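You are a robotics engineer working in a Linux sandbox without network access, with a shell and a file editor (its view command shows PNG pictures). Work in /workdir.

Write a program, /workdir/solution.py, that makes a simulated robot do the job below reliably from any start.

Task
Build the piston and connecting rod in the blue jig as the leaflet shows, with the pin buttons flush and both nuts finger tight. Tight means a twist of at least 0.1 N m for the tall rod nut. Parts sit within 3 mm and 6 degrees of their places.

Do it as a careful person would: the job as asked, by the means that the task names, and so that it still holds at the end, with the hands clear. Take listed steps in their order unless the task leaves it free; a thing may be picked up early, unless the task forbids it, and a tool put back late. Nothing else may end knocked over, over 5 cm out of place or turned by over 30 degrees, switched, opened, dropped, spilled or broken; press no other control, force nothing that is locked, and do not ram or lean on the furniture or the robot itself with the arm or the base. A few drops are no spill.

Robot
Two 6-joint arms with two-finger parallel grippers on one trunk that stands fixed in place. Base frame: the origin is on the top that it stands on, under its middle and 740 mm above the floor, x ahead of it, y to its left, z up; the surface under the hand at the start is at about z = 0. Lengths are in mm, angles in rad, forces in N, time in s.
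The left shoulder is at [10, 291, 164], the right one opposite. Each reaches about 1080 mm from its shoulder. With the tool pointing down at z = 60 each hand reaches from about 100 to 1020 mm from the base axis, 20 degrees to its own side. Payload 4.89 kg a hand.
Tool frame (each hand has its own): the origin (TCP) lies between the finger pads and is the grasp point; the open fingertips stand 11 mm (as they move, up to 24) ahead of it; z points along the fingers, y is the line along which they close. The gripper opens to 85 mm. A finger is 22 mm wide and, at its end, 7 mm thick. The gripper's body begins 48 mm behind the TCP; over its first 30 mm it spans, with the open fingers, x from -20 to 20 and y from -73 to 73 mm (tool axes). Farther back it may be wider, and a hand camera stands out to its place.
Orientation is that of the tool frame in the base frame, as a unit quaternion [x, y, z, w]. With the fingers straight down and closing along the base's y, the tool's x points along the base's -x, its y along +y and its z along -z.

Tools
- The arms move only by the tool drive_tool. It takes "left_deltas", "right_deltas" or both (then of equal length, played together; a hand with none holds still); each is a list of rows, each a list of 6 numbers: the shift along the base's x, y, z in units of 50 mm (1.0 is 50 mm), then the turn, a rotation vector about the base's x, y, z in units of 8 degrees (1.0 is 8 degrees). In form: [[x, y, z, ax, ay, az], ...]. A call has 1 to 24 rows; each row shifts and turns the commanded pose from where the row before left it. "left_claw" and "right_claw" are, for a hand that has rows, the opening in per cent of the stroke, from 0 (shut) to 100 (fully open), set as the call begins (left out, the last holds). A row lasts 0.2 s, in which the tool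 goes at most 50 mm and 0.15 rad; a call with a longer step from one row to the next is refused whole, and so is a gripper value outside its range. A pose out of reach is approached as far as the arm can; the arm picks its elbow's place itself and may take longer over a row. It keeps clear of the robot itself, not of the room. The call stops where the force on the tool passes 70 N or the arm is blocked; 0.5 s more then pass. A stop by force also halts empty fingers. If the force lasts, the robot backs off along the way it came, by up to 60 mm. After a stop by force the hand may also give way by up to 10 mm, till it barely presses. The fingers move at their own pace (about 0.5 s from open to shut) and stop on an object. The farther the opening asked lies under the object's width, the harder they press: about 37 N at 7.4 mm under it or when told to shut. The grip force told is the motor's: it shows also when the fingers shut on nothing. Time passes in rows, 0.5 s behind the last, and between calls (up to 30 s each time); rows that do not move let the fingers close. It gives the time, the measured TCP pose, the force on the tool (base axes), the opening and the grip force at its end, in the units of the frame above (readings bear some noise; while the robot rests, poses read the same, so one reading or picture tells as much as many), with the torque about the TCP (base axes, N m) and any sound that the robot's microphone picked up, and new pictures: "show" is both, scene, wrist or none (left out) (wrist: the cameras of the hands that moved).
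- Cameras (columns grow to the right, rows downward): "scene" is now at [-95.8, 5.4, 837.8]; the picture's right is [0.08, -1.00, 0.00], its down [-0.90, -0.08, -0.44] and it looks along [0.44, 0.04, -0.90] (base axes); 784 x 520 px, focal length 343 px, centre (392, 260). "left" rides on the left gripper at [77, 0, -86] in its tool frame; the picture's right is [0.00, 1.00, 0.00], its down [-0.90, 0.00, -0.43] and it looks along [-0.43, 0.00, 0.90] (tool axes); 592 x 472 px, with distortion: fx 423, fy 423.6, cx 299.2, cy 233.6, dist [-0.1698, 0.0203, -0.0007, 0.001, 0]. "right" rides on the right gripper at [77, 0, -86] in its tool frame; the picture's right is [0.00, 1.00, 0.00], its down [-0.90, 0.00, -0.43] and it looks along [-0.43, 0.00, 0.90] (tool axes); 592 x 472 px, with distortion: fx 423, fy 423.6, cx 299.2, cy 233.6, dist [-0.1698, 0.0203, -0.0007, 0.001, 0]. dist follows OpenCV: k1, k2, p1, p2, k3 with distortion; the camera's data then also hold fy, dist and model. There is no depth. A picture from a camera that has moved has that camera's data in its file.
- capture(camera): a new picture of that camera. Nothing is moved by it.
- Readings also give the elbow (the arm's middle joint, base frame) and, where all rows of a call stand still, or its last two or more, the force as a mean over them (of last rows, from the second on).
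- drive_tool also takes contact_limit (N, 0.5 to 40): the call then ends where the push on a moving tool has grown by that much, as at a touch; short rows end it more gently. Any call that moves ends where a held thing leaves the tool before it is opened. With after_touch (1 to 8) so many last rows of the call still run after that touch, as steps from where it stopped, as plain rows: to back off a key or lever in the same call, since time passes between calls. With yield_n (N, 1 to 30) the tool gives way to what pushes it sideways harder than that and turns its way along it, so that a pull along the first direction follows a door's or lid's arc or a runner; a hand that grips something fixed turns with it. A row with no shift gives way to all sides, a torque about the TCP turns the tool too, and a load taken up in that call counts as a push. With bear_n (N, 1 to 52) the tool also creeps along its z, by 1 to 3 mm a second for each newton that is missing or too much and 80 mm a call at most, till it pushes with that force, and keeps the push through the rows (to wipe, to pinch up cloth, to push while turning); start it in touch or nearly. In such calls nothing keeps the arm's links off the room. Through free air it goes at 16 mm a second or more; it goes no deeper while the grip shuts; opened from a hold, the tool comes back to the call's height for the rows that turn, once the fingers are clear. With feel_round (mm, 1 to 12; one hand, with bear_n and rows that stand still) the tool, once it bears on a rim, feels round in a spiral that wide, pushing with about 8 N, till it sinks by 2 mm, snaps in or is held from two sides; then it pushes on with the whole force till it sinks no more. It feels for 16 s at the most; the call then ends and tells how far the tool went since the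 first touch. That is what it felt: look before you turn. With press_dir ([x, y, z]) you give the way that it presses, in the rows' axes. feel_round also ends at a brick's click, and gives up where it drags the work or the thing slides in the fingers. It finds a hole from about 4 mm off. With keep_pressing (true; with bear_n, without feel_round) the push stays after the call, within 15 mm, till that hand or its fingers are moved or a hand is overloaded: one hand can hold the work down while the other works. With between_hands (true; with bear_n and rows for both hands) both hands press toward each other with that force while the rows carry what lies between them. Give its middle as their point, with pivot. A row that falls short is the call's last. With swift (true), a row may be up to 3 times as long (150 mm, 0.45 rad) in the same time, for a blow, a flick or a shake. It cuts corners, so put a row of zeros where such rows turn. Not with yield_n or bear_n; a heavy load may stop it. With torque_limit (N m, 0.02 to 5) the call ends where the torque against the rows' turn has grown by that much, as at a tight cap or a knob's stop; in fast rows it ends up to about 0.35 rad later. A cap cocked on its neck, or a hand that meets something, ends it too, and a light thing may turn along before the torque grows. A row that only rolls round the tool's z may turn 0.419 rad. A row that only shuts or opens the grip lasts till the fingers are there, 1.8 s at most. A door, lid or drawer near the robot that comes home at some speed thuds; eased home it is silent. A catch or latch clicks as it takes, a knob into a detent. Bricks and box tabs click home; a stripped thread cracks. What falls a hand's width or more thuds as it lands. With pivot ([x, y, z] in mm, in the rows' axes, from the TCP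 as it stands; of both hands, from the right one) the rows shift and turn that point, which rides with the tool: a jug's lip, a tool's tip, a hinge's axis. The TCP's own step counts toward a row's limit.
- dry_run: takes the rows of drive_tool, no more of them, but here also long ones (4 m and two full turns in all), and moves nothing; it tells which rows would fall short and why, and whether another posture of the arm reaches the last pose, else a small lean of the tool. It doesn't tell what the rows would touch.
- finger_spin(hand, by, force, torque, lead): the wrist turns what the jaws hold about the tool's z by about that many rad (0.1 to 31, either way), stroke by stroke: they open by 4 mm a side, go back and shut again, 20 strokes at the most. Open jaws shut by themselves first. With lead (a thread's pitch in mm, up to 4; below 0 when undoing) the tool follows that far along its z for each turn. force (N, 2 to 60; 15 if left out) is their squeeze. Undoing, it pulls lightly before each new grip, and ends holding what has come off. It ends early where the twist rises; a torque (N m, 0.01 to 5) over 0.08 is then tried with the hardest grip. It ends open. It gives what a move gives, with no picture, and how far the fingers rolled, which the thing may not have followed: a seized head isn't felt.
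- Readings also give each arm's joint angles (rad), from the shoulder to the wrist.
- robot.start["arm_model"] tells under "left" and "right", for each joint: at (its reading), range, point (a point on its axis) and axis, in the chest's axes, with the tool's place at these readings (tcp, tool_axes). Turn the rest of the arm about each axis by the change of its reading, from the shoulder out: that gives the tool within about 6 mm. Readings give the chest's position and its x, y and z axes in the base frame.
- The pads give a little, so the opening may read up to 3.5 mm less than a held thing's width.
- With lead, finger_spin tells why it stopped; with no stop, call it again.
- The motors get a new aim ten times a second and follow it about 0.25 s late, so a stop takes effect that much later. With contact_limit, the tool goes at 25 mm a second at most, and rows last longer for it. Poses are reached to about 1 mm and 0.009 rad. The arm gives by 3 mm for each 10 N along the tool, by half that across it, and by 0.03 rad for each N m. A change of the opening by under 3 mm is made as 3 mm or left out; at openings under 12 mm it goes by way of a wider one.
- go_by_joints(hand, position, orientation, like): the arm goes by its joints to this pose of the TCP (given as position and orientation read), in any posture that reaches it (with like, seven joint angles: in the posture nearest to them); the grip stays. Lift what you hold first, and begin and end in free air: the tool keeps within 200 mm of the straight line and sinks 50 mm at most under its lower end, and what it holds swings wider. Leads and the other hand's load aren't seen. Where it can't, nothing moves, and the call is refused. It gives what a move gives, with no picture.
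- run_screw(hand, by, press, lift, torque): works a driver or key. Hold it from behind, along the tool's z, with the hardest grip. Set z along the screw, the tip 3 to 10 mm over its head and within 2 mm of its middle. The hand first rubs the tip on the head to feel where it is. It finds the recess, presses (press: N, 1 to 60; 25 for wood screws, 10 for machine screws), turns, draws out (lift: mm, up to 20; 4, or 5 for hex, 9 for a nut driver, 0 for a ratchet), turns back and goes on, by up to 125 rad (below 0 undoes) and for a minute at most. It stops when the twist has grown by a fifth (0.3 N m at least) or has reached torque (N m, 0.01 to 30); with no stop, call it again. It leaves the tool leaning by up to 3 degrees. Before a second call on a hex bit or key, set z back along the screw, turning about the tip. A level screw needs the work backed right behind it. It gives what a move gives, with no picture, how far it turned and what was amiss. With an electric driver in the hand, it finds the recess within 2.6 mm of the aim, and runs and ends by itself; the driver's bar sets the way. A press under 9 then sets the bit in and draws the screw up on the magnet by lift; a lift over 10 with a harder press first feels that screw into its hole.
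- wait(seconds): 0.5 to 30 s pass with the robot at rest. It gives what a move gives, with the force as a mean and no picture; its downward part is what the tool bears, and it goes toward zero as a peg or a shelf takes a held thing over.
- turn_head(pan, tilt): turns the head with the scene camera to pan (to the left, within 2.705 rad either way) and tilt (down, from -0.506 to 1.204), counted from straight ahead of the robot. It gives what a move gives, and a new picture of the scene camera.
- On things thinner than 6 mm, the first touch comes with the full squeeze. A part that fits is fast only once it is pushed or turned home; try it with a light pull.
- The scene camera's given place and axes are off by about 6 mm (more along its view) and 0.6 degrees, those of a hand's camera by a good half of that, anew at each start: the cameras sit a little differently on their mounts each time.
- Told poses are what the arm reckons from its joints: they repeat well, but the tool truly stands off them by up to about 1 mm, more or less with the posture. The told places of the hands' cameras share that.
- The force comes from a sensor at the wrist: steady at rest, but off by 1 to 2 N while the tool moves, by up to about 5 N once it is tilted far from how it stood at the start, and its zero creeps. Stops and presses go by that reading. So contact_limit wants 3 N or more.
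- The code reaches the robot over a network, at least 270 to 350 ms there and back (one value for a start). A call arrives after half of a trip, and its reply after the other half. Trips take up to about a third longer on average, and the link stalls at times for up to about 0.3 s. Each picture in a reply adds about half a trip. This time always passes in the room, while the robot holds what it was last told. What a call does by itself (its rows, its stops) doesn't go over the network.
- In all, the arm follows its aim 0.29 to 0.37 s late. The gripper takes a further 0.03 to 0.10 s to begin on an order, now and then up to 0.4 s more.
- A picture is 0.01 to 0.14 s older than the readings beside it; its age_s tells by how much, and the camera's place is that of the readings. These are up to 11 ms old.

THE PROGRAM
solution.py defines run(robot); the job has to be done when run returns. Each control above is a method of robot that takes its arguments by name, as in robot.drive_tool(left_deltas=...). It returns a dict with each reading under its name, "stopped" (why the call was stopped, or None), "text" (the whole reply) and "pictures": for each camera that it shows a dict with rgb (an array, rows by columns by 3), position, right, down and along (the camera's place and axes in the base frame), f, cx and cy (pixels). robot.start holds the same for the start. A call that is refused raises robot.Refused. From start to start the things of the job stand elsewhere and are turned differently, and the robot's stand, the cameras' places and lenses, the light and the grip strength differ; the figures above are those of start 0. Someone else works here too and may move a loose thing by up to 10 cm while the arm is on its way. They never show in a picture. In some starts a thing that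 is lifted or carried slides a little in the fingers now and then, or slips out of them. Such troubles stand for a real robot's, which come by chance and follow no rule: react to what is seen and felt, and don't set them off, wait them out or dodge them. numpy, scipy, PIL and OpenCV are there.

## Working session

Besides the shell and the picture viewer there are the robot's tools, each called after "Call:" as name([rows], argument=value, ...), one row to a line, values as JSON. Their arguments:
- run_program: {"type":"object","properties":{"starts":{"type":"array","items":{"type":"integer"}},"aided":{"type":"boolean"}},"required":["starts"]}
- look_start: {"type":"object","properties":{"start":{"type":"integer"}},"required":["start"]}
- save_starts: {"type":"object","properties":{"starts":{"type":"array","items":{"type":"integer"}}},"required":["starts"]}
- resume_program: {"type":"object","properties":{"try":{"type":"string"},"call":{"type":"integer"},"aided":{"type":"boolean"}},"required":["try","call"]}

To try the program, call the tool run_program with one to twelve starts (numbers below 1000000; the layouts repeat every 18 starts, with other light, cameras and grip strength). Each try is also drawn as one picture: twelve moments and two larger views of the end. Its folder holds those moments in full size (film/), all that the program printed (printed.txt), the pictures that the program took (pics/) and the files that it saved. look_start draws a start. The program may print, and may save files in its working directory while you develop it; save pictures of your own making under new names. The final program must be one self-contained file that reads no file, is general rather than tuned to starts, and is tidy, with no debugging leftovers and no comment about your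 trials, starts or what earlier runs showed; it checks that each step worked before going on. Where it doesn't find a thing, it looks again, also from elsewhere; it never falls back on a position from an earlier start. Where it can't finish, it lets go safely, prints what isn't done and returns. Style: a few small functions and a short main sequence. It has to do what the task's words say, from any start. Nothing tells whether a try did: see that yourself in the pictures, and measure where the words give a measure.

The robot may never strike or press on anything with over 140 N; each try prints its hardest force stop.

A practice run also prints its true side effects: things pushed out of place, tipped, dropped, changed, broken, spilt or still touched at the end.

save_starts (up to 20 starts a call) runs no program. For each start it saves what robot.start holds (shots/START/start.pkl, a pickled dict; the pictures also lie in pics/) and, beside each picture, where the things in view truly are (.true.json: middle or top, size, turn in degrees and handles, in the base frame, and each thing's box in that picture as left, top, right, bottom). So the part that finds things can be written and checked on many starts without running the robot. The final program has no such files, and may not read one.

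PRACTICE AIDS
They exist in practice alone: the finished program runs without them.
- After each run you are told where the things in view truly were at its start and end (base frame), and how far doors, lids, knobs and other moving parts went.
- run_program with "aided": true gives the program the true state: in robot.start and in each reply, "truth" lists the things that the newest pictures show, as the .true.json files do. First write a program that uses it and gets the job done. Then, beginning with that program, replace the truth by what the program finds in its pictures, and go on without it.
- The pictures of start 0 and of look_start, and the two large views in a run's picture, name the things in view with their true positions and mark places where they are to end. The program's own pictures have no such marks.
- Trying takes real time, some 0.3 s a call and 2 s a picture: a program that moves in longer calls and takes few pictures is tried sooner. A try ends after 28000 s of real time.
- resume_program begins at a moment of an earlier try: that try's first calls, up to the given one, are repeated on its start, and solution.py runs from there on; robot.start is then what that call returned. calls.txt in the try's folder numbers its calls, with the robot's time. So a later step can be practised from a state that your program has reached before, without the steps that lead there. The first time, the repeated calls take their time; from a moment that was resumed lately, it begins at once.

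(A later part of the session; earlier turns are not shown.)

```bash
cd /workdir; cat src/10_geometry.py src/20_models.py
```

```text
"""Builds the piston and connecting rod in the blue jig, in the leaflet's order.

Lengths are in mm and angles in degrees; a pose is a 4 x 4 matrix. In the frames of the jig and of
the parts, x runs from tower to tower, y along the white line and z up.
"""
import heapq
from collections import namedtuple
from contextlib import suppress
from functools import cache, cached_property
from itertools import chain, islice, product

import cv2
import numpy as np
from numpy.linalg import inv, norm
from scipy.spatial import Delaunay, KDTree
from scipy.spatial.distance import cdist
from scipy.spatial.transform import Rotation


class Setback(Exception):
    """Something went wrong that another attempt may put right."""


class Unfinished(Exception):
    """The job cannot go on."""


# ---------------------------------------------------------------- poses

def frame(position=(0, 0, 0), axes=np.eye(3)):
    pose = np.eye(4)
    pose[:3, :3], pose[:3, 3] = axes, position
    return pose


def shift(x=0, y=0, z=0):
    return frame((x, y, z))


def twist(v):
    """The pose for a shift v[:3] and a rotation vector v[3:]."""
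    return frame(v[:3], cv2.Rodrigues(np.radians(np.asarray(v[3:], float)))[0])


def turn(axis, angle):
    return twist(np.eye(6)[3 + "xyz".index(axis)] * angle)


def step_between(a, b):
    """The shift and the rotation vector, along the base's axes, that lead from pose a to pose b."""
    return np.r_[b[:3, 3] - a[:3, 3], np.degrees(Rotation.from_matrix(b[:3, :3] @ a[:3, :3].T).as_rotvec())]


def stepped(pose, step):
    return frame(pose[:3, 3] + step[:3], twist(step)[:3, :3] @ pose[:3, :3])


def apart(a, b):
    """The distance and the angle between two poses."""
    step = step_between(a, b)
    return norm(step[:3]), norm(step[3:])


def line(a, b, pace=45):
    """The poses on the straight way from a to b, each a row of the drive tool from the last."""
    step = step_between(a, b)
    count = int(max(1, np.ceil(norm(step[:3]) / pace), np.ceil(norm(step[3:]) / 8.2)))
    return [stepped(a, step * k / count) for k in range(1, count + 1)]


def raised(pose, height):
    return shift(z=max(height - pose[2, 3], 0)) @ pose


def apply(pose, points):
    return np.asarray(points, float) @ pose[:3, :3].T + pose[:3, 3]


def unit(v):
    return v / (norm(v, axis=-1, keepdims=True) + 1e-12)


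def heading(v):
    return np.degrees(np.arctan2(v[1], v[0]))


def wrap(angle, period=360):
    return (angle + period / 2) % period - period / 2


# ---------------------------------------------------------------- shapes

class Shape:
    """A solid, as edges (two ends, the normals of the two faces) and as triangles that hide things."""

    def __init__(self, edges=(), sharp=(), triangles=()):
        self.edges = np.asarray(edges, float).reshape(-1, 4, 3)
        self.sharp = np.asarray(sharp, bool)
        self.triangles = np.asarray(triangles, float).reshape(-1, 3, 3)

    def __add__(self, other):
        return Shape(np.r_[self.edges, other.edges], np.r_[self.sharp, other.sharp],
                     np.r_[self.triangles, other.triangles])

    def at(self, pose):
        edges = self.edges @ pose[:3, :3].T
        edges[:, :2] += pose[:3, 3]
        return Shape(edges, self.sharp, apply(pose, self.triangles))

    def twice(self):
        return self + self.at(turn("z", 180))

    def cloud(self, gap):
        """Points about `gap` apart all over the skin."""
        a, b, c = self.triangles.transpose(1, 0, 2)
        corners = np.repeat(self.triangles, 1 + (2 * norm(np.cross(b - a, c - a), axis=1) / gap ** 2).astype(int), 0)
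        points = np.einsum("ij,ijk->ik", np.random.default_rng(0).dirichlet([0.6] * 3, len(corners)), corners)
        return points[np.unique(np.round(points / gap) @ (1e8, 1e4, 1), return_index=True)[1]]


def loft(rings, ends=True):
    """The skin over closed outlines that run anticlockwise as seen from the last of them."""
    a = np.asarray(rings, float)
    b = np.roll(a, -1, 1)
    side = unit(np.cross(b[1:] - a[:-1], a[1:] - b[:-1]))
    axis = unit(np.cross(a - a.mean(1, keepdims=True), b - a).sum((0, 1)))
    end = np.broadcast_to(axis, a[:1].shape)
    face = np.r_[-end, side, end]
    edges = np.r_[np.stack([a, b, face[:-1], face[1:]], 2).reshape(-1, 4, 3),
                  np.stack([a[:-1], a[1:], side, np.roll(side, 1, 1)], 2).reshape(-1, 4, 3)]
    triangles = [np.stack([a[:-1], b[:-1], b[1:]], 2), np.stack([a[:-1], b[1:], a[1:]], 2)]
    for ring in (a[0], a[-1]) if ends else ():
        flat = (ring @ np.linalg.svd(axis[None])[2][1:].T).astype(np.float32)
        triangles += [ring[t] for t in Delaunay(flat, qhull_options="QJ").simplices
                      if cv2.pointPolygonTest(flat, flat[t].mean(0).tolist(), False) > 0]
    sharp = (edges[:, 2] * edges[:, 3]).sum(1) < np.cos(np.radians(35))
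    return Shape(edges, sharp, np.concatenate([t.reshape(-1, 3, 3) for t in triangles]))


def box(x0, x1, y0, y1, z0, z1):
    return loft([[(x0, y0, z), (x1, y0, z), (x1, y1, z), (x0, y1, z)] for z in (z0, z1)])


def arc(radius, start, end, count):
    return [(radius * np.cos(a), radius * np.sin(a)) for a in np.radians(np.linspace(start, end, count))]


def lathe(profile, sides=24, ends=True):
    """A (radius, z) profile turned about z."""
    return loft([[(x, y, z) for x, y in arc(r, 0, 360, sides + 1)[:-1]] for r, z in profile], ends)


def slab(outline, y0, y1):
    """An anticlockwise (x, z) outline drawn out along y."""
    return loft([[(x, y, z) for x, z in outline] for y in (y1, y0)])


def bar(a, b, radius):
    """A round bar from a to b with its ends drawn out."""
    along = np.linalg.svd((b - a)[None])[2][::-1].T
    length = (b - a) @ along[:, 2]
    ends = sorted([-0.7 * radius * np.sign(length), length + 0.7 * radius * np.sign(length)])
    return lathe([(radius, z) for z in ends], 8).at(frame(a, along))


def stroke(points, normals):
    """A line on a face: a painted mark or a hole's rim."""
    points = np.asarray(points, float)
    normals = np.broadcast_to(normals, points.shape)[:-1]
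    return Shape(np.stack([points[:-1], points[1:], normals, normals], 1), np.ones(len(normals)))


def rim(radius, z, facing=1):
    return stroke([(x, y, z) for x, y in arc(radius, 0, 360, 21)], (0, 0, facing))


# ---------------------------------------------------------------- the things of the job

ALONG_Y = turn("x", -90)
PISTON_RADIUS, PIN_HALF, STUD_X, STUD_TOP, CAP_SEAT = 28.0, 21.2, 28.6, 33.2, 19.8
JIG_FLOOR, PIN_LEVEL, SPLIT_LEVEL = 36.0, 62.9, 151.0


def jig_shape():
    cheek = [(10.5, 131), (16.9, 131), (16.9, 142.8), (12.5, 142.8), (10.5, 138.2)]
    half = (slab([(35.6, 10), (50, 10), (50, 131), (31.1, 131), (31.1, 120.1), (35.6, 120.1)], -16.9, 16.9)
            + slab([(37.6, 131), (50, 131), (50, 142.8), (39.7, 142.8), (37.6, 138.2)], -10.5, 10.5)
            + slab(cheek, 31.1, 50).at(turn("z", -90)) + slab(cheek, -50, -31.1).at(turn("z", 90)))
    for side in (-1, 1):
        half += lathe([(5.8, 10), (5.8, 13.8)], 6).at(shift(55.4, side * 51.3))
        half += stroke([(side * 1.2, 35.2, 10.05), (side * 1.2, 61, 10.05)], (0, 0, 1))
    return (half.twice() + box(-65.6, 65.6, -61.8, 61.8, 0, 10) + box(-35.1, 35.1, -35.1, 35.1, 10, JIG_FLOOR)
            + lathe([(33.9, JIG_FLOOR), (33.9, 41.9), (30, 41.9), (30, JIG_FLOOR)], 40, False))


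def piston_shape():
    x, z = np.array(arc(8.2, 0, 360, 25)).T
    y = np.sqrt(PISTON_RADIUS ** 2 - x * x)
    boss = lathe([(7.5, 10.6), (12, 10.6), (12, 24.6)], 20, False).at(shift(z=26.9) @ ALONG_Y)
    bore = stroke(np.c_[x, y + 0.05, z + 26.9], unit(np.c_[x, y, 0 * x]))
    wall = lathe([(PISTON_RADIUS, 0), (PISTON_RADIUS, 48), (24.6, 48), (24.6, 8)], 40, False)
    return wall + (boss + bore).twice() + Shape(triangles=lathe([(27, 0), (27, 8)], 12).triangles)


def rod_shape():
    big_end = slab([(-37, 0), (-37, -19.8)] + arc(24.5, 234, 306, 7) + [(37, -19.8), (37, 0)]
                   + arc(19.2, 360, 180, 15), -10, 10)
    shank = slab([(-11.8, -22), (-7, -79), (7, -79), (11.8, -22)], -5.5, 5.5)
    eye = lathe([(8, -9.2), (12.1, -9.2), (12.1, 9.2), (8, 9.2)], 20, False).at(shift(z=-88) @ ALONG_Y)
    stud = lathe([(3.85, 0), (3.85, STUD_TOP - 1.5), (2.75, STUD_TOP)], 14).at(shift(STUD_X))
    return big_end + shank + eye + stud.twice()


def pin_shape():
    profile = [(4.2, -PIN_HALF), (6.4, -PIN_HALF), (7.05, 1.4 - PIN_HALF)]
    return lathe(profile + [(r, -z) for r, z in profile[::-1]], 24, False).at(ALONG_Y) + Shape(
        triangles=lathe([(6, 2 - PIN_HALF), (6, PIN_HALF - 2)], 8).at(ALONG_Y).triangles)


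def shell_shape():
    def band(inner, outer, y0, y1):
        return slab(arc(outer, 180, 360, 15) + arc(inner, 360, 180, 15), y0, y1)
    return band(16.9, 19, -11.1, 11.1) + band(16.9, 23.5, 11.1, 12.6).twice()


def cap_shape():
    half = [(36.7, 0), (36.7, CAP_SEAT)] + arc(24.8, 53, 69, 3) + [(8.9, 34.8)]
    holes = (rim(4.4, CAP_SEAT + 0.05) + rim(4.4, -0.05, -1)).at(shift(STUD_X)).twice()
    return slab(half + [(-x, z) for x, z in half[::-1]] + arc(19, 180, 0, 15), -9.8, 9.8) + holes


def nut_shape():
    hexagon = lathe([(7.55, 2), (7.55, 15.4)], 6)
    return lathe([(8.3, 0), (8.3, 1.5), (6.5, 2.3)], 20) + hexagon + rim(4.1, 15.45) + rim(4.1, -0.05, -1)


def rack_shape():
    post = (box(27.3, 47.9, -19.7, 19.7, 9.8, 95) + box(38, 47.9, -19.7, 19.7, 95, 102)
            + box(27.3, 38, 11.7, 19.7, 95, 102) + box(27.3, 38, -19.7, -11.7, 95, 102))
    return box(-52, 52, -34, 34, 0, 9.8) + post.twice()


def vee_block(x, y, half, top, mouth, thick):
    outline = [(-half, 12), (half, 12), (half, top), (mouth, top), (0, top - mouth), (-mouth, top), (-half, top)]
    return slab(outline, -thick / 2, thick / 2).at(shift(x, y))


def button_post(x, y):
    return box(x - 9, x + 9, y - 6, y + 6, 12, 47)


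SHAPES = {
    "jig": jig_shape(),
    "rack": rack_shape(),
    "pin board": box(-55, 55, -48, 48, 0, 12) + vee_block(28, 0, 17, 37.4, 9, 12) + button_post(-30, 12.2),
    "bearing board": (box(-85, 85, -95, 95, 0, 12) + vee_block(45, 55, 26.8, 39.3, 18.7, 14)
                      + vee_block(45, -5, 29, 38.7, 21, 14) + button_post(-55, 72.4)),
    "stand": lathe([(50, 0), (50, 48), (36, 50), (36, 92)]) + box(-130, 74, -27, 27, 92, 108),
    "leaflet": slab([(-96, 4), (80, 4), (60, 269), (56, 269)], -210, 210),
    "piston": piston_shape(),
    "rod": rod_shape(),
    "pin": pin_shape(),
    "button": lathe([(7, 0), (7, 5), (4, 5), (4, 17)], 20).at(ALONG_Y),
    "shell": shell_shape(),
    "gauge": lathe([(16.7, -13), (16.7, 13)], 32).at(ALONG_Y),
    "cap": cap_shape(),
    "nut": nut_shape(),
}

# Where the holders keep their parts.
KEPT = {
    "rod": ("rack", shift(z=114.5)),
    "pin": ("pin board", shift(28, 0, 38.3)),
    "first button": ("pin board", shift(-30, 0.2, 37.6) @ turn("x", 4)),
    "second button": ("bearing board", shift(-55, 60.4, 37.6) @ turn("x", 4)),
    "lower shell": ("bearing board", shift(45, -5, 44.3)),
    "gauge": ("bearing board", shift(45, 55, 44.3)),
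    "upper shell": ("bearing board", shift(45, -60, 12) @ turn("y", 180)),
}


def kind_of(name):
    return name if name in SHAPES else name.split()[-1]


def shape_of(name):
    return SHAPES[kind_of(name)]


@cache
def skin(kind, fine):
    """Balls (x, y, z, radius) that cover a thing: mere points if fine, else few and with some slack."""
    size = norm(np.ptp(SHAPES[kind].triangles, axis=(0, 1)))
    gap = max(1.2, size / 150) if fine else max(7, size / 25)
    points = SHAPES[kind].cloud(gap)
    return np.c_[points, np.full(len(points), 0 if fine else 0.6 * gap)]


def skin_at(name, pose, fine=False):
    balls = skin(kind_of(name), fine)
    return np.c_[apply(pose, balls[:, :3]), balls[:, 3]]
```

```bash
cd /workdir; cat src/70_job.py
```

```text
# ---------------------------------------------------------------- taking and putting

OUT, FAR_SIDE = np.array([0.0, -1, 0]), turn("z", 180)
NUT_DROP, THREAD_PITCH = 5.9, 1.25

# Where each part is let go, in the jig's frame, and the way from there to where it sets out.
SEATS = {
    "piston": (shift(z=JIG_FLOOR), 122 * UP),
    "rod": (shift(z=SPLIT_LEVEL), 107 * UP),
    "pin": (shift(0, -21, PIN_LEVEL), 42 * OUT),
    "first button": (shift(0, -32.5, PIN_LEVEL), 26 * OUT),
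    "second button": (FAR_SIDE @ shift(0, -32.5, PIN_LEVEL), -26 * OUT),
    "lower shell": (shift(z=SPLIT_LEVEL), 70 * UP),
    "gauge": (shift(z=SPLIT_LEVEL), 62 * UP),
    "upper shell": (shift(z=SPLIT_LEVEL) @ turn("y", 180), 46 * UP),
    "cap": (shift(z=SPLIT_LEVEL), 46 * UP),
    "first nut": (shift(STUD_X, 0, SPLIT_LEVEL + STUD_TOP - NUT_DROP) @ turn("z", 30), 19 * UP),
    "second nut": (shift(-STUD_X, 0, SPLIT_LEVEL + STUD_TOP - NUT_DROP) @ turn("z", 30), 19 * UP),
}
IN_THE_BORE = ("pin", "first button", "second button")


def goal_of(cell, name):
    jig, (seat, way) = cell.things["jig"], SEATS[name]
    return Goal(jig @ seat, jig[:3, :3] @ way, ["piston"] if name in IN_THE_BORE else ["jig"] + cell.built, 0)


def sits_at(name, pose, seat):
    kind, limits = kind_of(name), (7, 15) if name in IN_THE_BORE else (2.5, 5)
    for same in SYMMETRIES[kind]:
        step = step_between(np.eye(4), inv(seat @ same) @ pose)
        if kind in ROUND_ABOUT:
            step[3 + ROUND_ABOUT[kind]] = 0
        if kind == "nut":
            step[2] -= np.clip(step[2], -8, 0)
        if norm(step[:3]) < limits[0] and norm(step[3:]) < limits[1]:
            return True
    return False


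def confirm(cell, name, view):
    """Fits a part anew in a close view, by way of its holder if it is in one. Raises a setback if it is gone."""
    for thing in ([KEPT[name][0]] if name in cell.kept else []) + [name]:
        shape, pose = cell.shape(thing), cell.things[thing]
        cover = cell.solid(without=[thing] + cell.parts_in(thing))
        spread = (0.7, 0.7, 0.2, 0.01, 0.01, 1.5) if thing in cell.kept else (3, 3, 0.3, 0.01, 0.01, 6)
        pose, quality = refit(shape, pose, [view], spread, cover, level_pivot(shape, pose), LEVEL, 5)
        note("confirm", thing, inv(cell.things[thing]) @ pose, quality)  # dev
        if quality < 0.33:
            cell.forget(thing)
            raise Setback(f"the {thing} is not where it was")
        cell.place(thing, pose)


def take(cell, name, goals, arms):
    """Picks a part up so that it can go to one of the goals. Gives the arm, or None if there is no such grasp."""
    for arm, grasp, goal in islice(plans(cell, name, goals, arms), 30):
        tool, end = cell.things[name] @ grasp.pose, goal.pose @ grasp.pose
        then = [tool, raised(tool, 280), frame(goal.way) @ end, end]
        if travel(cell, arm, tool @ shift(z=-HOVER), grasp.opening, then):
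            break
    else:
        return None
    note("take", name, arm.side, grasp.pose, grasp.opening, grasp.cost, tilts([cell.things[name], goal.pose], [grasp], 180).ravel())  # dev
    arm.exit = arm.aim
    confirm(cell, name, cell.look(arm))
    part, tool = cell.things[name], cell.things[name] @ grasp.pose
    cell.forget(name)
    arm.settle(tool @ shift(z=-HOVER))
    if not arm.glide([tool], 5, contact_limit=9):
        arm.settle(tool)
    if apart(arm.pose, tool)[0] > 2.5:
        raise Setback(f"the fingers are held up on their way to the {name}")
    arm.set_jaws(0)
    if abs(arm.width - grasp.width) > 2.4:
        arm.set_jaws(grasp.opening)
        raise Setback(f"the fingers missed the {name}")
    arm.holds, arm.grip, arm.exit = name, grasp.pose, None
    stuck_in = kind_of(name) == "button" and part[2, 3] > 30
    way_out = frame(part[:3, :3] @ OUT * 18) @ tool if stuck_in else shift(z=15) @ tool
    arm.move([way_out], 4, contact_limit=20)
    return arm


def check_hold(cell, arm):
    """Raises a setback if the part has left the fingers."""
    if arm.holds is not None and arm.width < 8:
        name, arm.holds = arm.holds, None
        cell.last_seen[name] = arm.pose @ inv(arm.grip)
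        raise Setback(f"the {name} slipped out of the fingers")


def grip_seen(cell, arm, view):
    """The grip on the held part as the hand's own camera shows it, for the part may have slid.

    The picture tells little along the line of sight, so there the slide is taken to be downward."""
    shape, held, pivot = shape_of(arm.holds), view.tool @ inv(arm.grip), arm.grip @ shift(z=18)
    pose, quality = max((refit(shape, shift(z=-drop) @ held, [view], (1.5, 0.2, 1.5, 0.7, 3, 0.7), cell.solid(), pivot,
                               view.tool[:3, [0, 2]].T, 6) for drop in (0, 10)), key=lambda result: result[1])
    was, now = apply(held, middle(shape)), apply(pose, middle(shape))
    sight, weights = unit(now - view.eye), np.array([4, 4, 0.04])
    depth = (was - now) * weights @ sight / (sight * weights @ sight + (arm.width / 60) ** 2)
    note("in hand", arm.holds, step_between(held @ pivot, pose @ pivot), "->", now + depth * sight - was, quality)  # dev
    return inv(frame(depth * sight) @ pose) @ view.tool if quality > 0.25 else arm.grip


def sighted(cell, view, guides, held=Shape()):
    """The shift from where the guides are known to be to where this view has them."""
    if not guides:
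        return np.eye(4)
    error, quality = refit(cell.solid(guides), np.eye(4), [view], (1.5, 1.5, 0.3, 0.01, 0.01, 2.5),
                           cell.solid(without=guides) + held, frame(cell.things[guides[0]][:3, 3]), LEVEL, 3)
    note("sighted", guides[0], inv(cell.things[guides[0]]) @ error @ cell.things[guides[0]], quality)  # dev
    return error if quality > 0.25 else np.eye(4)


def inspect(cell, arm, name, goal):
    """Notes where a part that was just let go is seen, or that it is not seen near its goal."""
    view, shape = cell.look(arm), shape_of(name)
    cell.forget(name)
    view.pose = inv(sighted(cell, view, goal.guides, shape.at(goal.pose))) @ view.pose
    pose, quality = fit(shape, goal.pose, [view], (1, 1, 1, 2, 2, 2), cell.solid(), pivot=frame(middle(shape)))
    note("inspect", name, inv(goal.pose) @ pose, quality)  # dev
    cell.last_seen[name] = goal.pose
    if quality > 0.3:
        cell.place(name, pose)


def insert(cell, arm, goal):
    """Lines the held part up by sight and feeds it to its goal, feeling for the way in where it is held up."""
    def short():
        return (arm.pose - end)[:3, 3] @ way

    way = unit(goal.way)
    for _ in range(3):
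        check_hold(cell, arm)
        view = cell.look(arm)
        arm.grip = grip_seen(cell, arm, view)
        if putting_cost(cell.room(arm, None), goal, arm.grip, arm.width, -1.5) == np.inf:
            raise Setback(f"the {arm.holds} has slid too far in the fingers")
        end = sighted(cell, view, goal.guides, shape_of(arm.holds).at(view.tool @ inv(arm.grip))) @ goal.pose @ arm.grip
        end = disturbed(cell, end, way, goal)  # dev
        arm.exit = frame(goal.way) @ end
        arm.settle(arm.exit)
        arm.glide([shift(z=-10 * way[2]) @ end], 4, contact_limit=8)
        note("insert", arm.holds, short(), arm.reading[arm.side + "_force"])  # dev
        check_hold(cell, arm)
        if goal.guides and short() > 2:
            arm.drive([arm.aim] * 2, bear_n=8, feel_round=3, press_dir=(-way).tolist())
            note("felt", short(), step_between(end, arm.pose), arm.reading[arm.side + "_force"], arm.reading["text"].split("head pan")[-1][20:])  # dev
            check_hold(cell, arm)
        if short() < 2 or not goal.guides:
            return
        arm.back_off()
    raise Setback(f"the {arm.holds} does not go in")


def put(cell, arm, goals):
    """Brings the held part to one of the goals and lets it go. Tells whether any was within reach."""
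    for goal in islice(placings(cell, arm, goals), 10):
        end = goal.pose @ arm.grip
        if travel(cell, arm, frame(goal.way) @ end, then=[end]):
            break
    else:
        return False
    insert(cell, arm, goal)
    name, arm.holds, arm.exit = arm.holds, None, arm.aim @ shift(z=-HOVER)
    cell.last_seen[name] = goal.pose
    arm.set_jaws(arm.width + SPARE)
    arm.back_off()
    inspect(cell, arm, name, goal)
    return True


def know(cell, name):
    """Finds a part again if its place is not known."""
    if name not in cell.things and name in cell.kept:
        find(cell, KEPT[name][0], [])
    elif name not in cell.things:
        haunts = [goal_of(cell, name).pose, cell.last_seen[name]]
        if name in KEPT and KEPT[name][0] in cell.things:
            haunts.append(cell.things[KEPT[name][0]] @ KEPT[name][1])
        find(cell, name, [], haunts)


def lost(cell, name):
    """Notes that a part is not where it was built in, and gives the setback for that."""
    cell.built.remove(name)
    cell.forget(name)
    return Setback(f"the {name} is not in its place")


def is_seated(cell, name):
    if name in cell.things and name not in cell.built and sits_at(name, cell.things[name], goal_of(cell, name).pose):
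        cell.place(name, goal_of(cell, name).pose)
        cell.built.append(name)
    return name in cell.built


def fetch(cell, name, arms, prepare):
    """Picks a part up for its seat if one of the arms can, else in order to set it down where it can be taken better."""
    goal, arm = goal_of(cell, name), None
    if any(plans(cell, name, [goal], arms)):
        prepare()
        arm = take(cell, name, [goal], arms)
    if arm is None:
        recover(cell)
        arm = take(cell, name, spare_goals(cell, name, goal), cell.arms)
    if arm is None:
        cell.forget(name)
        raise Setback(f"the {name} cannot be taken")
    return arm


def install(cell, name, arms=None, prepare=lambda: None):
    """Brings a part to its seat, or else to where it can be taken better. Tells whether it is seated."""
    goal, arms = goal_of(cell, name), arms or cell.arms
    arm = next((arm for arm in cell.arms if arm.holds == name), None)
    if arm is None:
        know(cell, name)
        if is_seated(cell, name):
            return True
        arm = fetch(cell, name, arms, prepare)
    if arm in arms and any(placings(cell, arm, [goal])):
        prepare()
    if not (arm in arms and put(cell, arm, [goal]) or put(cell, arm, spare_goals(cell, name, goal))):
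        raise Setback(f"there is nowhere to put the {name}")
    return is_seated(cell, name)


# ---------------------------------------------------------------- pin and buttons

FLUSH, PUSH_OPENING = 26.5, 6


def arm_beside(cell, side):
    """The arm on the jig's near side (-1), where the pin board is, or on its far side (1)."""
    return cell.arms[int(cell.things["jig"][1, 1] * side < 0)]


def press(cell, side):
    """Pushes along the bore till the fingertips, a little apart, rest on its rim. The hand stays there."""
    def tool(y, style):
        return cell.things["jig"] @ turn("z", 90 + 90 * side) @ shift(0, -y, PIN_LEVEL - 1) @ style

    def tightness(style):
        return 4 * room.crowding([tool(y, style) for y in (60, 45, 34)], PUSH_OPENING, 2)

    arm = arm_beside(cell, side)
    if arm.busy:
        return
    room, edge = cell.room(arm, without=IN_THE_BORE), DOWN @ shift(11, 0, -tip_reach(PUSH_OPENING))
    styles = ((abs(tilt - 28) + abs(lean) + flip / 4,
               turn("y", lean) @ turn("z", 90) @ turn("y", -tilt) @ edge @ turn("z", flip))
              for tilt, lean, flip in product((15, 22, 30, 45), (0, -25, 25), (0, 180)))
    for _, style in cheapest(styles, tightness):
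        if travel(cell, arm, tool(60, style), PUSH_OPENING, [tool(FLUSH, style)]):
            break
    else:
        raise Setback(f"the {arm.side} hand cannot reach the bore")
    arm.exit, arm.busy = tool(60, style), True
    arm.settle(arm.exit)
    arm.glide([tool(FLUSH - 3, style)], 2, contact_limit=8)
    proud = (inv(cell.things["jig"]) @ (arm.pose - tool(FLUSH, style)))[1, 3] * side
    note("press", side, style, proud, arm.reading[arm.side + "_force"], arm.reading["stopped"] is not None)  # dev
    if proud > 3:
        raise Setback(f"something stands {proud:.0f} mm out of the bore")


def fit_pin(cell):
    if not install(cell, "pin"):
        return False
    press(cell, -1)
    cell.place("pin", cell.things["jig"] @ shift(z=PIN_LEVEL))
    arm_beside(cell, -1).back_off()
    return True


def shows_brass(view, pose):
    """Whether the view has a button's face at this pose, as yellower than the piston above it."""
    patch = np.mgrid[-3:4, 0:1, -4:3].reshape(3, -1).T
    face, wall = (view.sample(view.project(apply(pose, patch + (0, 0, z)))[None])[0].mean(0) for z in (0, 15))
    note("brass", face, wall)  # dev
    return face[0] * wall[2] > 1.5 * wall[0] * face[2]


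def fit_buttons(cell):
    """One hand holds the first button in while the other fits the second, as they slide along with the pin."""
    near, far = arm_beside(cell, -1), arm_beside(cell, 1)
    if not (install(cell, "first button") and install(cell, "second button", [far], lambda: press(cell, -1))):
        return False
    press(cell, -1)
    press(cell, 1)
    for name, arm, side in (("second button", far, FAR_SIDE), ("first button", near, UPRIGHT)):
        arm.back_off()
        arm.set_jaws(40)
        cell.place(name, cell.things["jig"] @ side @ shift(0, -FLUSH, PIN_LEVEL))
        if not shows_brass(cell.look(arm), cell.things[name]):
            raise lost(cell, name)
    return True


# ---------------------------------------------------------------- nuts

NUT_SEAT, TIP_LEVEL, NUT_OPENING, STROKE, TWIST = SPLIT_LEVEL + CAP_SEAT, 181.6, 17, 240, 0.17


def over(stud, yaw, level=TIP_LEVEL):
    """The tool's pose over a stud, with the fingertips at this level."""
    return frame((*stud[:2, 3], level), stud[:3, :3]) @ turn("z", yaw) @ DOWN @ shift(z=-tip_reach(13))


def roll(arm, stud, opening, start, end, levels):
    """Sets the jaws and rolls the hand about the stud, with the tips at one level before, two on the way, one after."""
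    way = np.linspace((start, levels[1]), (end, levels[2]), 2 + int(abs(end - start) / 22))
    steps = [(start, levels[0])] * 2 + list(way) + [(end, levels[3])]
    return arm.drive([over(stud, *step) for step in steps], opening, torque_limit=0.3)


def nut_height(cell, name, view, stud):
    """How far a nut stands over its seat."""
    seat = frame((*stud[:2, 3], NUT_SEAT))
    pose, quality = max((fit(SHAPES["nut"], seat @ shift(z=z) @ turn("z", yaw), [view], (0.3, 0.3, 1.5, 0.3, 0.3, 8),
                             cell.solid(without=[name])) for z, yaw in product((0, 2.5, 5, 7.5), (0, 20, 40))),
                        key=lambda result: result[1])
    note("nut height", inv(seat) @ pose, quality)  # dev
    if quality < 0.3:
        raise lost(cell, name)
    cell.place(name, pose)
    return pose[2, 3] - NUT_SEAT


def hand_over(cell, name, stud):
    """Brings a hand over a nut so that it can roll through a whole stroke. Gives the arm and its yaw."""
    def unease(arm, yaw):
        middle_roll = abs(posture_of(arm.side, over(stud, yaw - STROKE / 2))[5])
        sweep = [over(stud, yaw - angle, 200) for angle in range(0, STROKE + 1, 40)]
        return middle_roll + rooms[arm].crowding(sweep, 25, -50) if middle_roll < 50 else np.inf

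    rooms = {arm: cell.room(arm, without=[name]) for arm in cell.arms}
    starts = ((3 * effort(arm, stud[:3, 3]), arm, yaw) for arm in cell.arms for yaw in range(30, 360, 60))
    for _, arm, yaw in cheapest(starts, unease):
        if travel(cell, arm, over(stud, yaw, 222), 24, [over(stud, yaw - angle) for angle in (0, 120, 240)]):
            return arm, yaw
    raise Setback(f"no hand can turn the {name}")


def tighten(cell, name):
    """Runs a nut down in long strokes, then twists it tight in short ones, which keep the fingers off the cap."""
    goal = goal_of(cell, name)
    arm, yaw = hand_over(cell, name, goal.pose @ turn("z", -30))
    view, guides = cell.look(arm), [part for part in goal.guides if part != name]
    stud = sighted(cell, view, guides, cell.solid([name])) @ goal.pose @ turn("z", -30)
    lead = THREAD_PITCH * STROKE / 360
    strokes = int((nut_height(cell, name, view, stud) - 0.4) / lead)
    low, top, high = TIP_LEVEL, TIP_LEVEL + lead, TIP_LEVEL + 6
    arm.exit = over(stud, yaw, 222)
    arm.settle(arm.exit)
    arm.set_jaws(NUT_OPENING + 1)
    arm.move([over(stud, yaw, top)], 5, contact_limit=9)
    for _ in range(strokes):
        if (roll(arm, stud, 0, yaw, yaw - STROKE, (top, top, low, low))
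                or roll(arm, stud, NUT_OPENING, yaw - STROKE, yaw, (low, high, high, top))):
            raise Setback(f"the {name} binds")
    start = yaw - (yaw - 30) % 180
    roll(arm, stud, NUT_OPENING, yaw, start, (high, high, high, low))
    arm.exit = over(stud, start, 222)
    for _ in range(12):
        arm.reading = cell.robot.finger_spin(hand=arm.side, by=np.pi / 3, force=20, torque=TWIST, lead=THREAD_PITCH)
        arm.aim, arm.opening, tight = arm.pose, arm.width, "rose to the torque" in (arm.reading["stopped"] or "")
        note("spin", inv(stud) @ arm.pose @ DOWN, arm.reading["text"].split("head pan")[-1][20:].replace("\n", "; "))  # dev
        arm.move([over(stud, start)])
        if tight:
            break
    arm.back_off()
    view = cell.look(arm)
    return nut_height(cell, name, view, sighted(cell, view, guides, cell.solid([name])) @ goal.pose) < 1.5 and tight


def fit_nut(cell, name):
    return install(cell, name) and tighten(cell, name)
```

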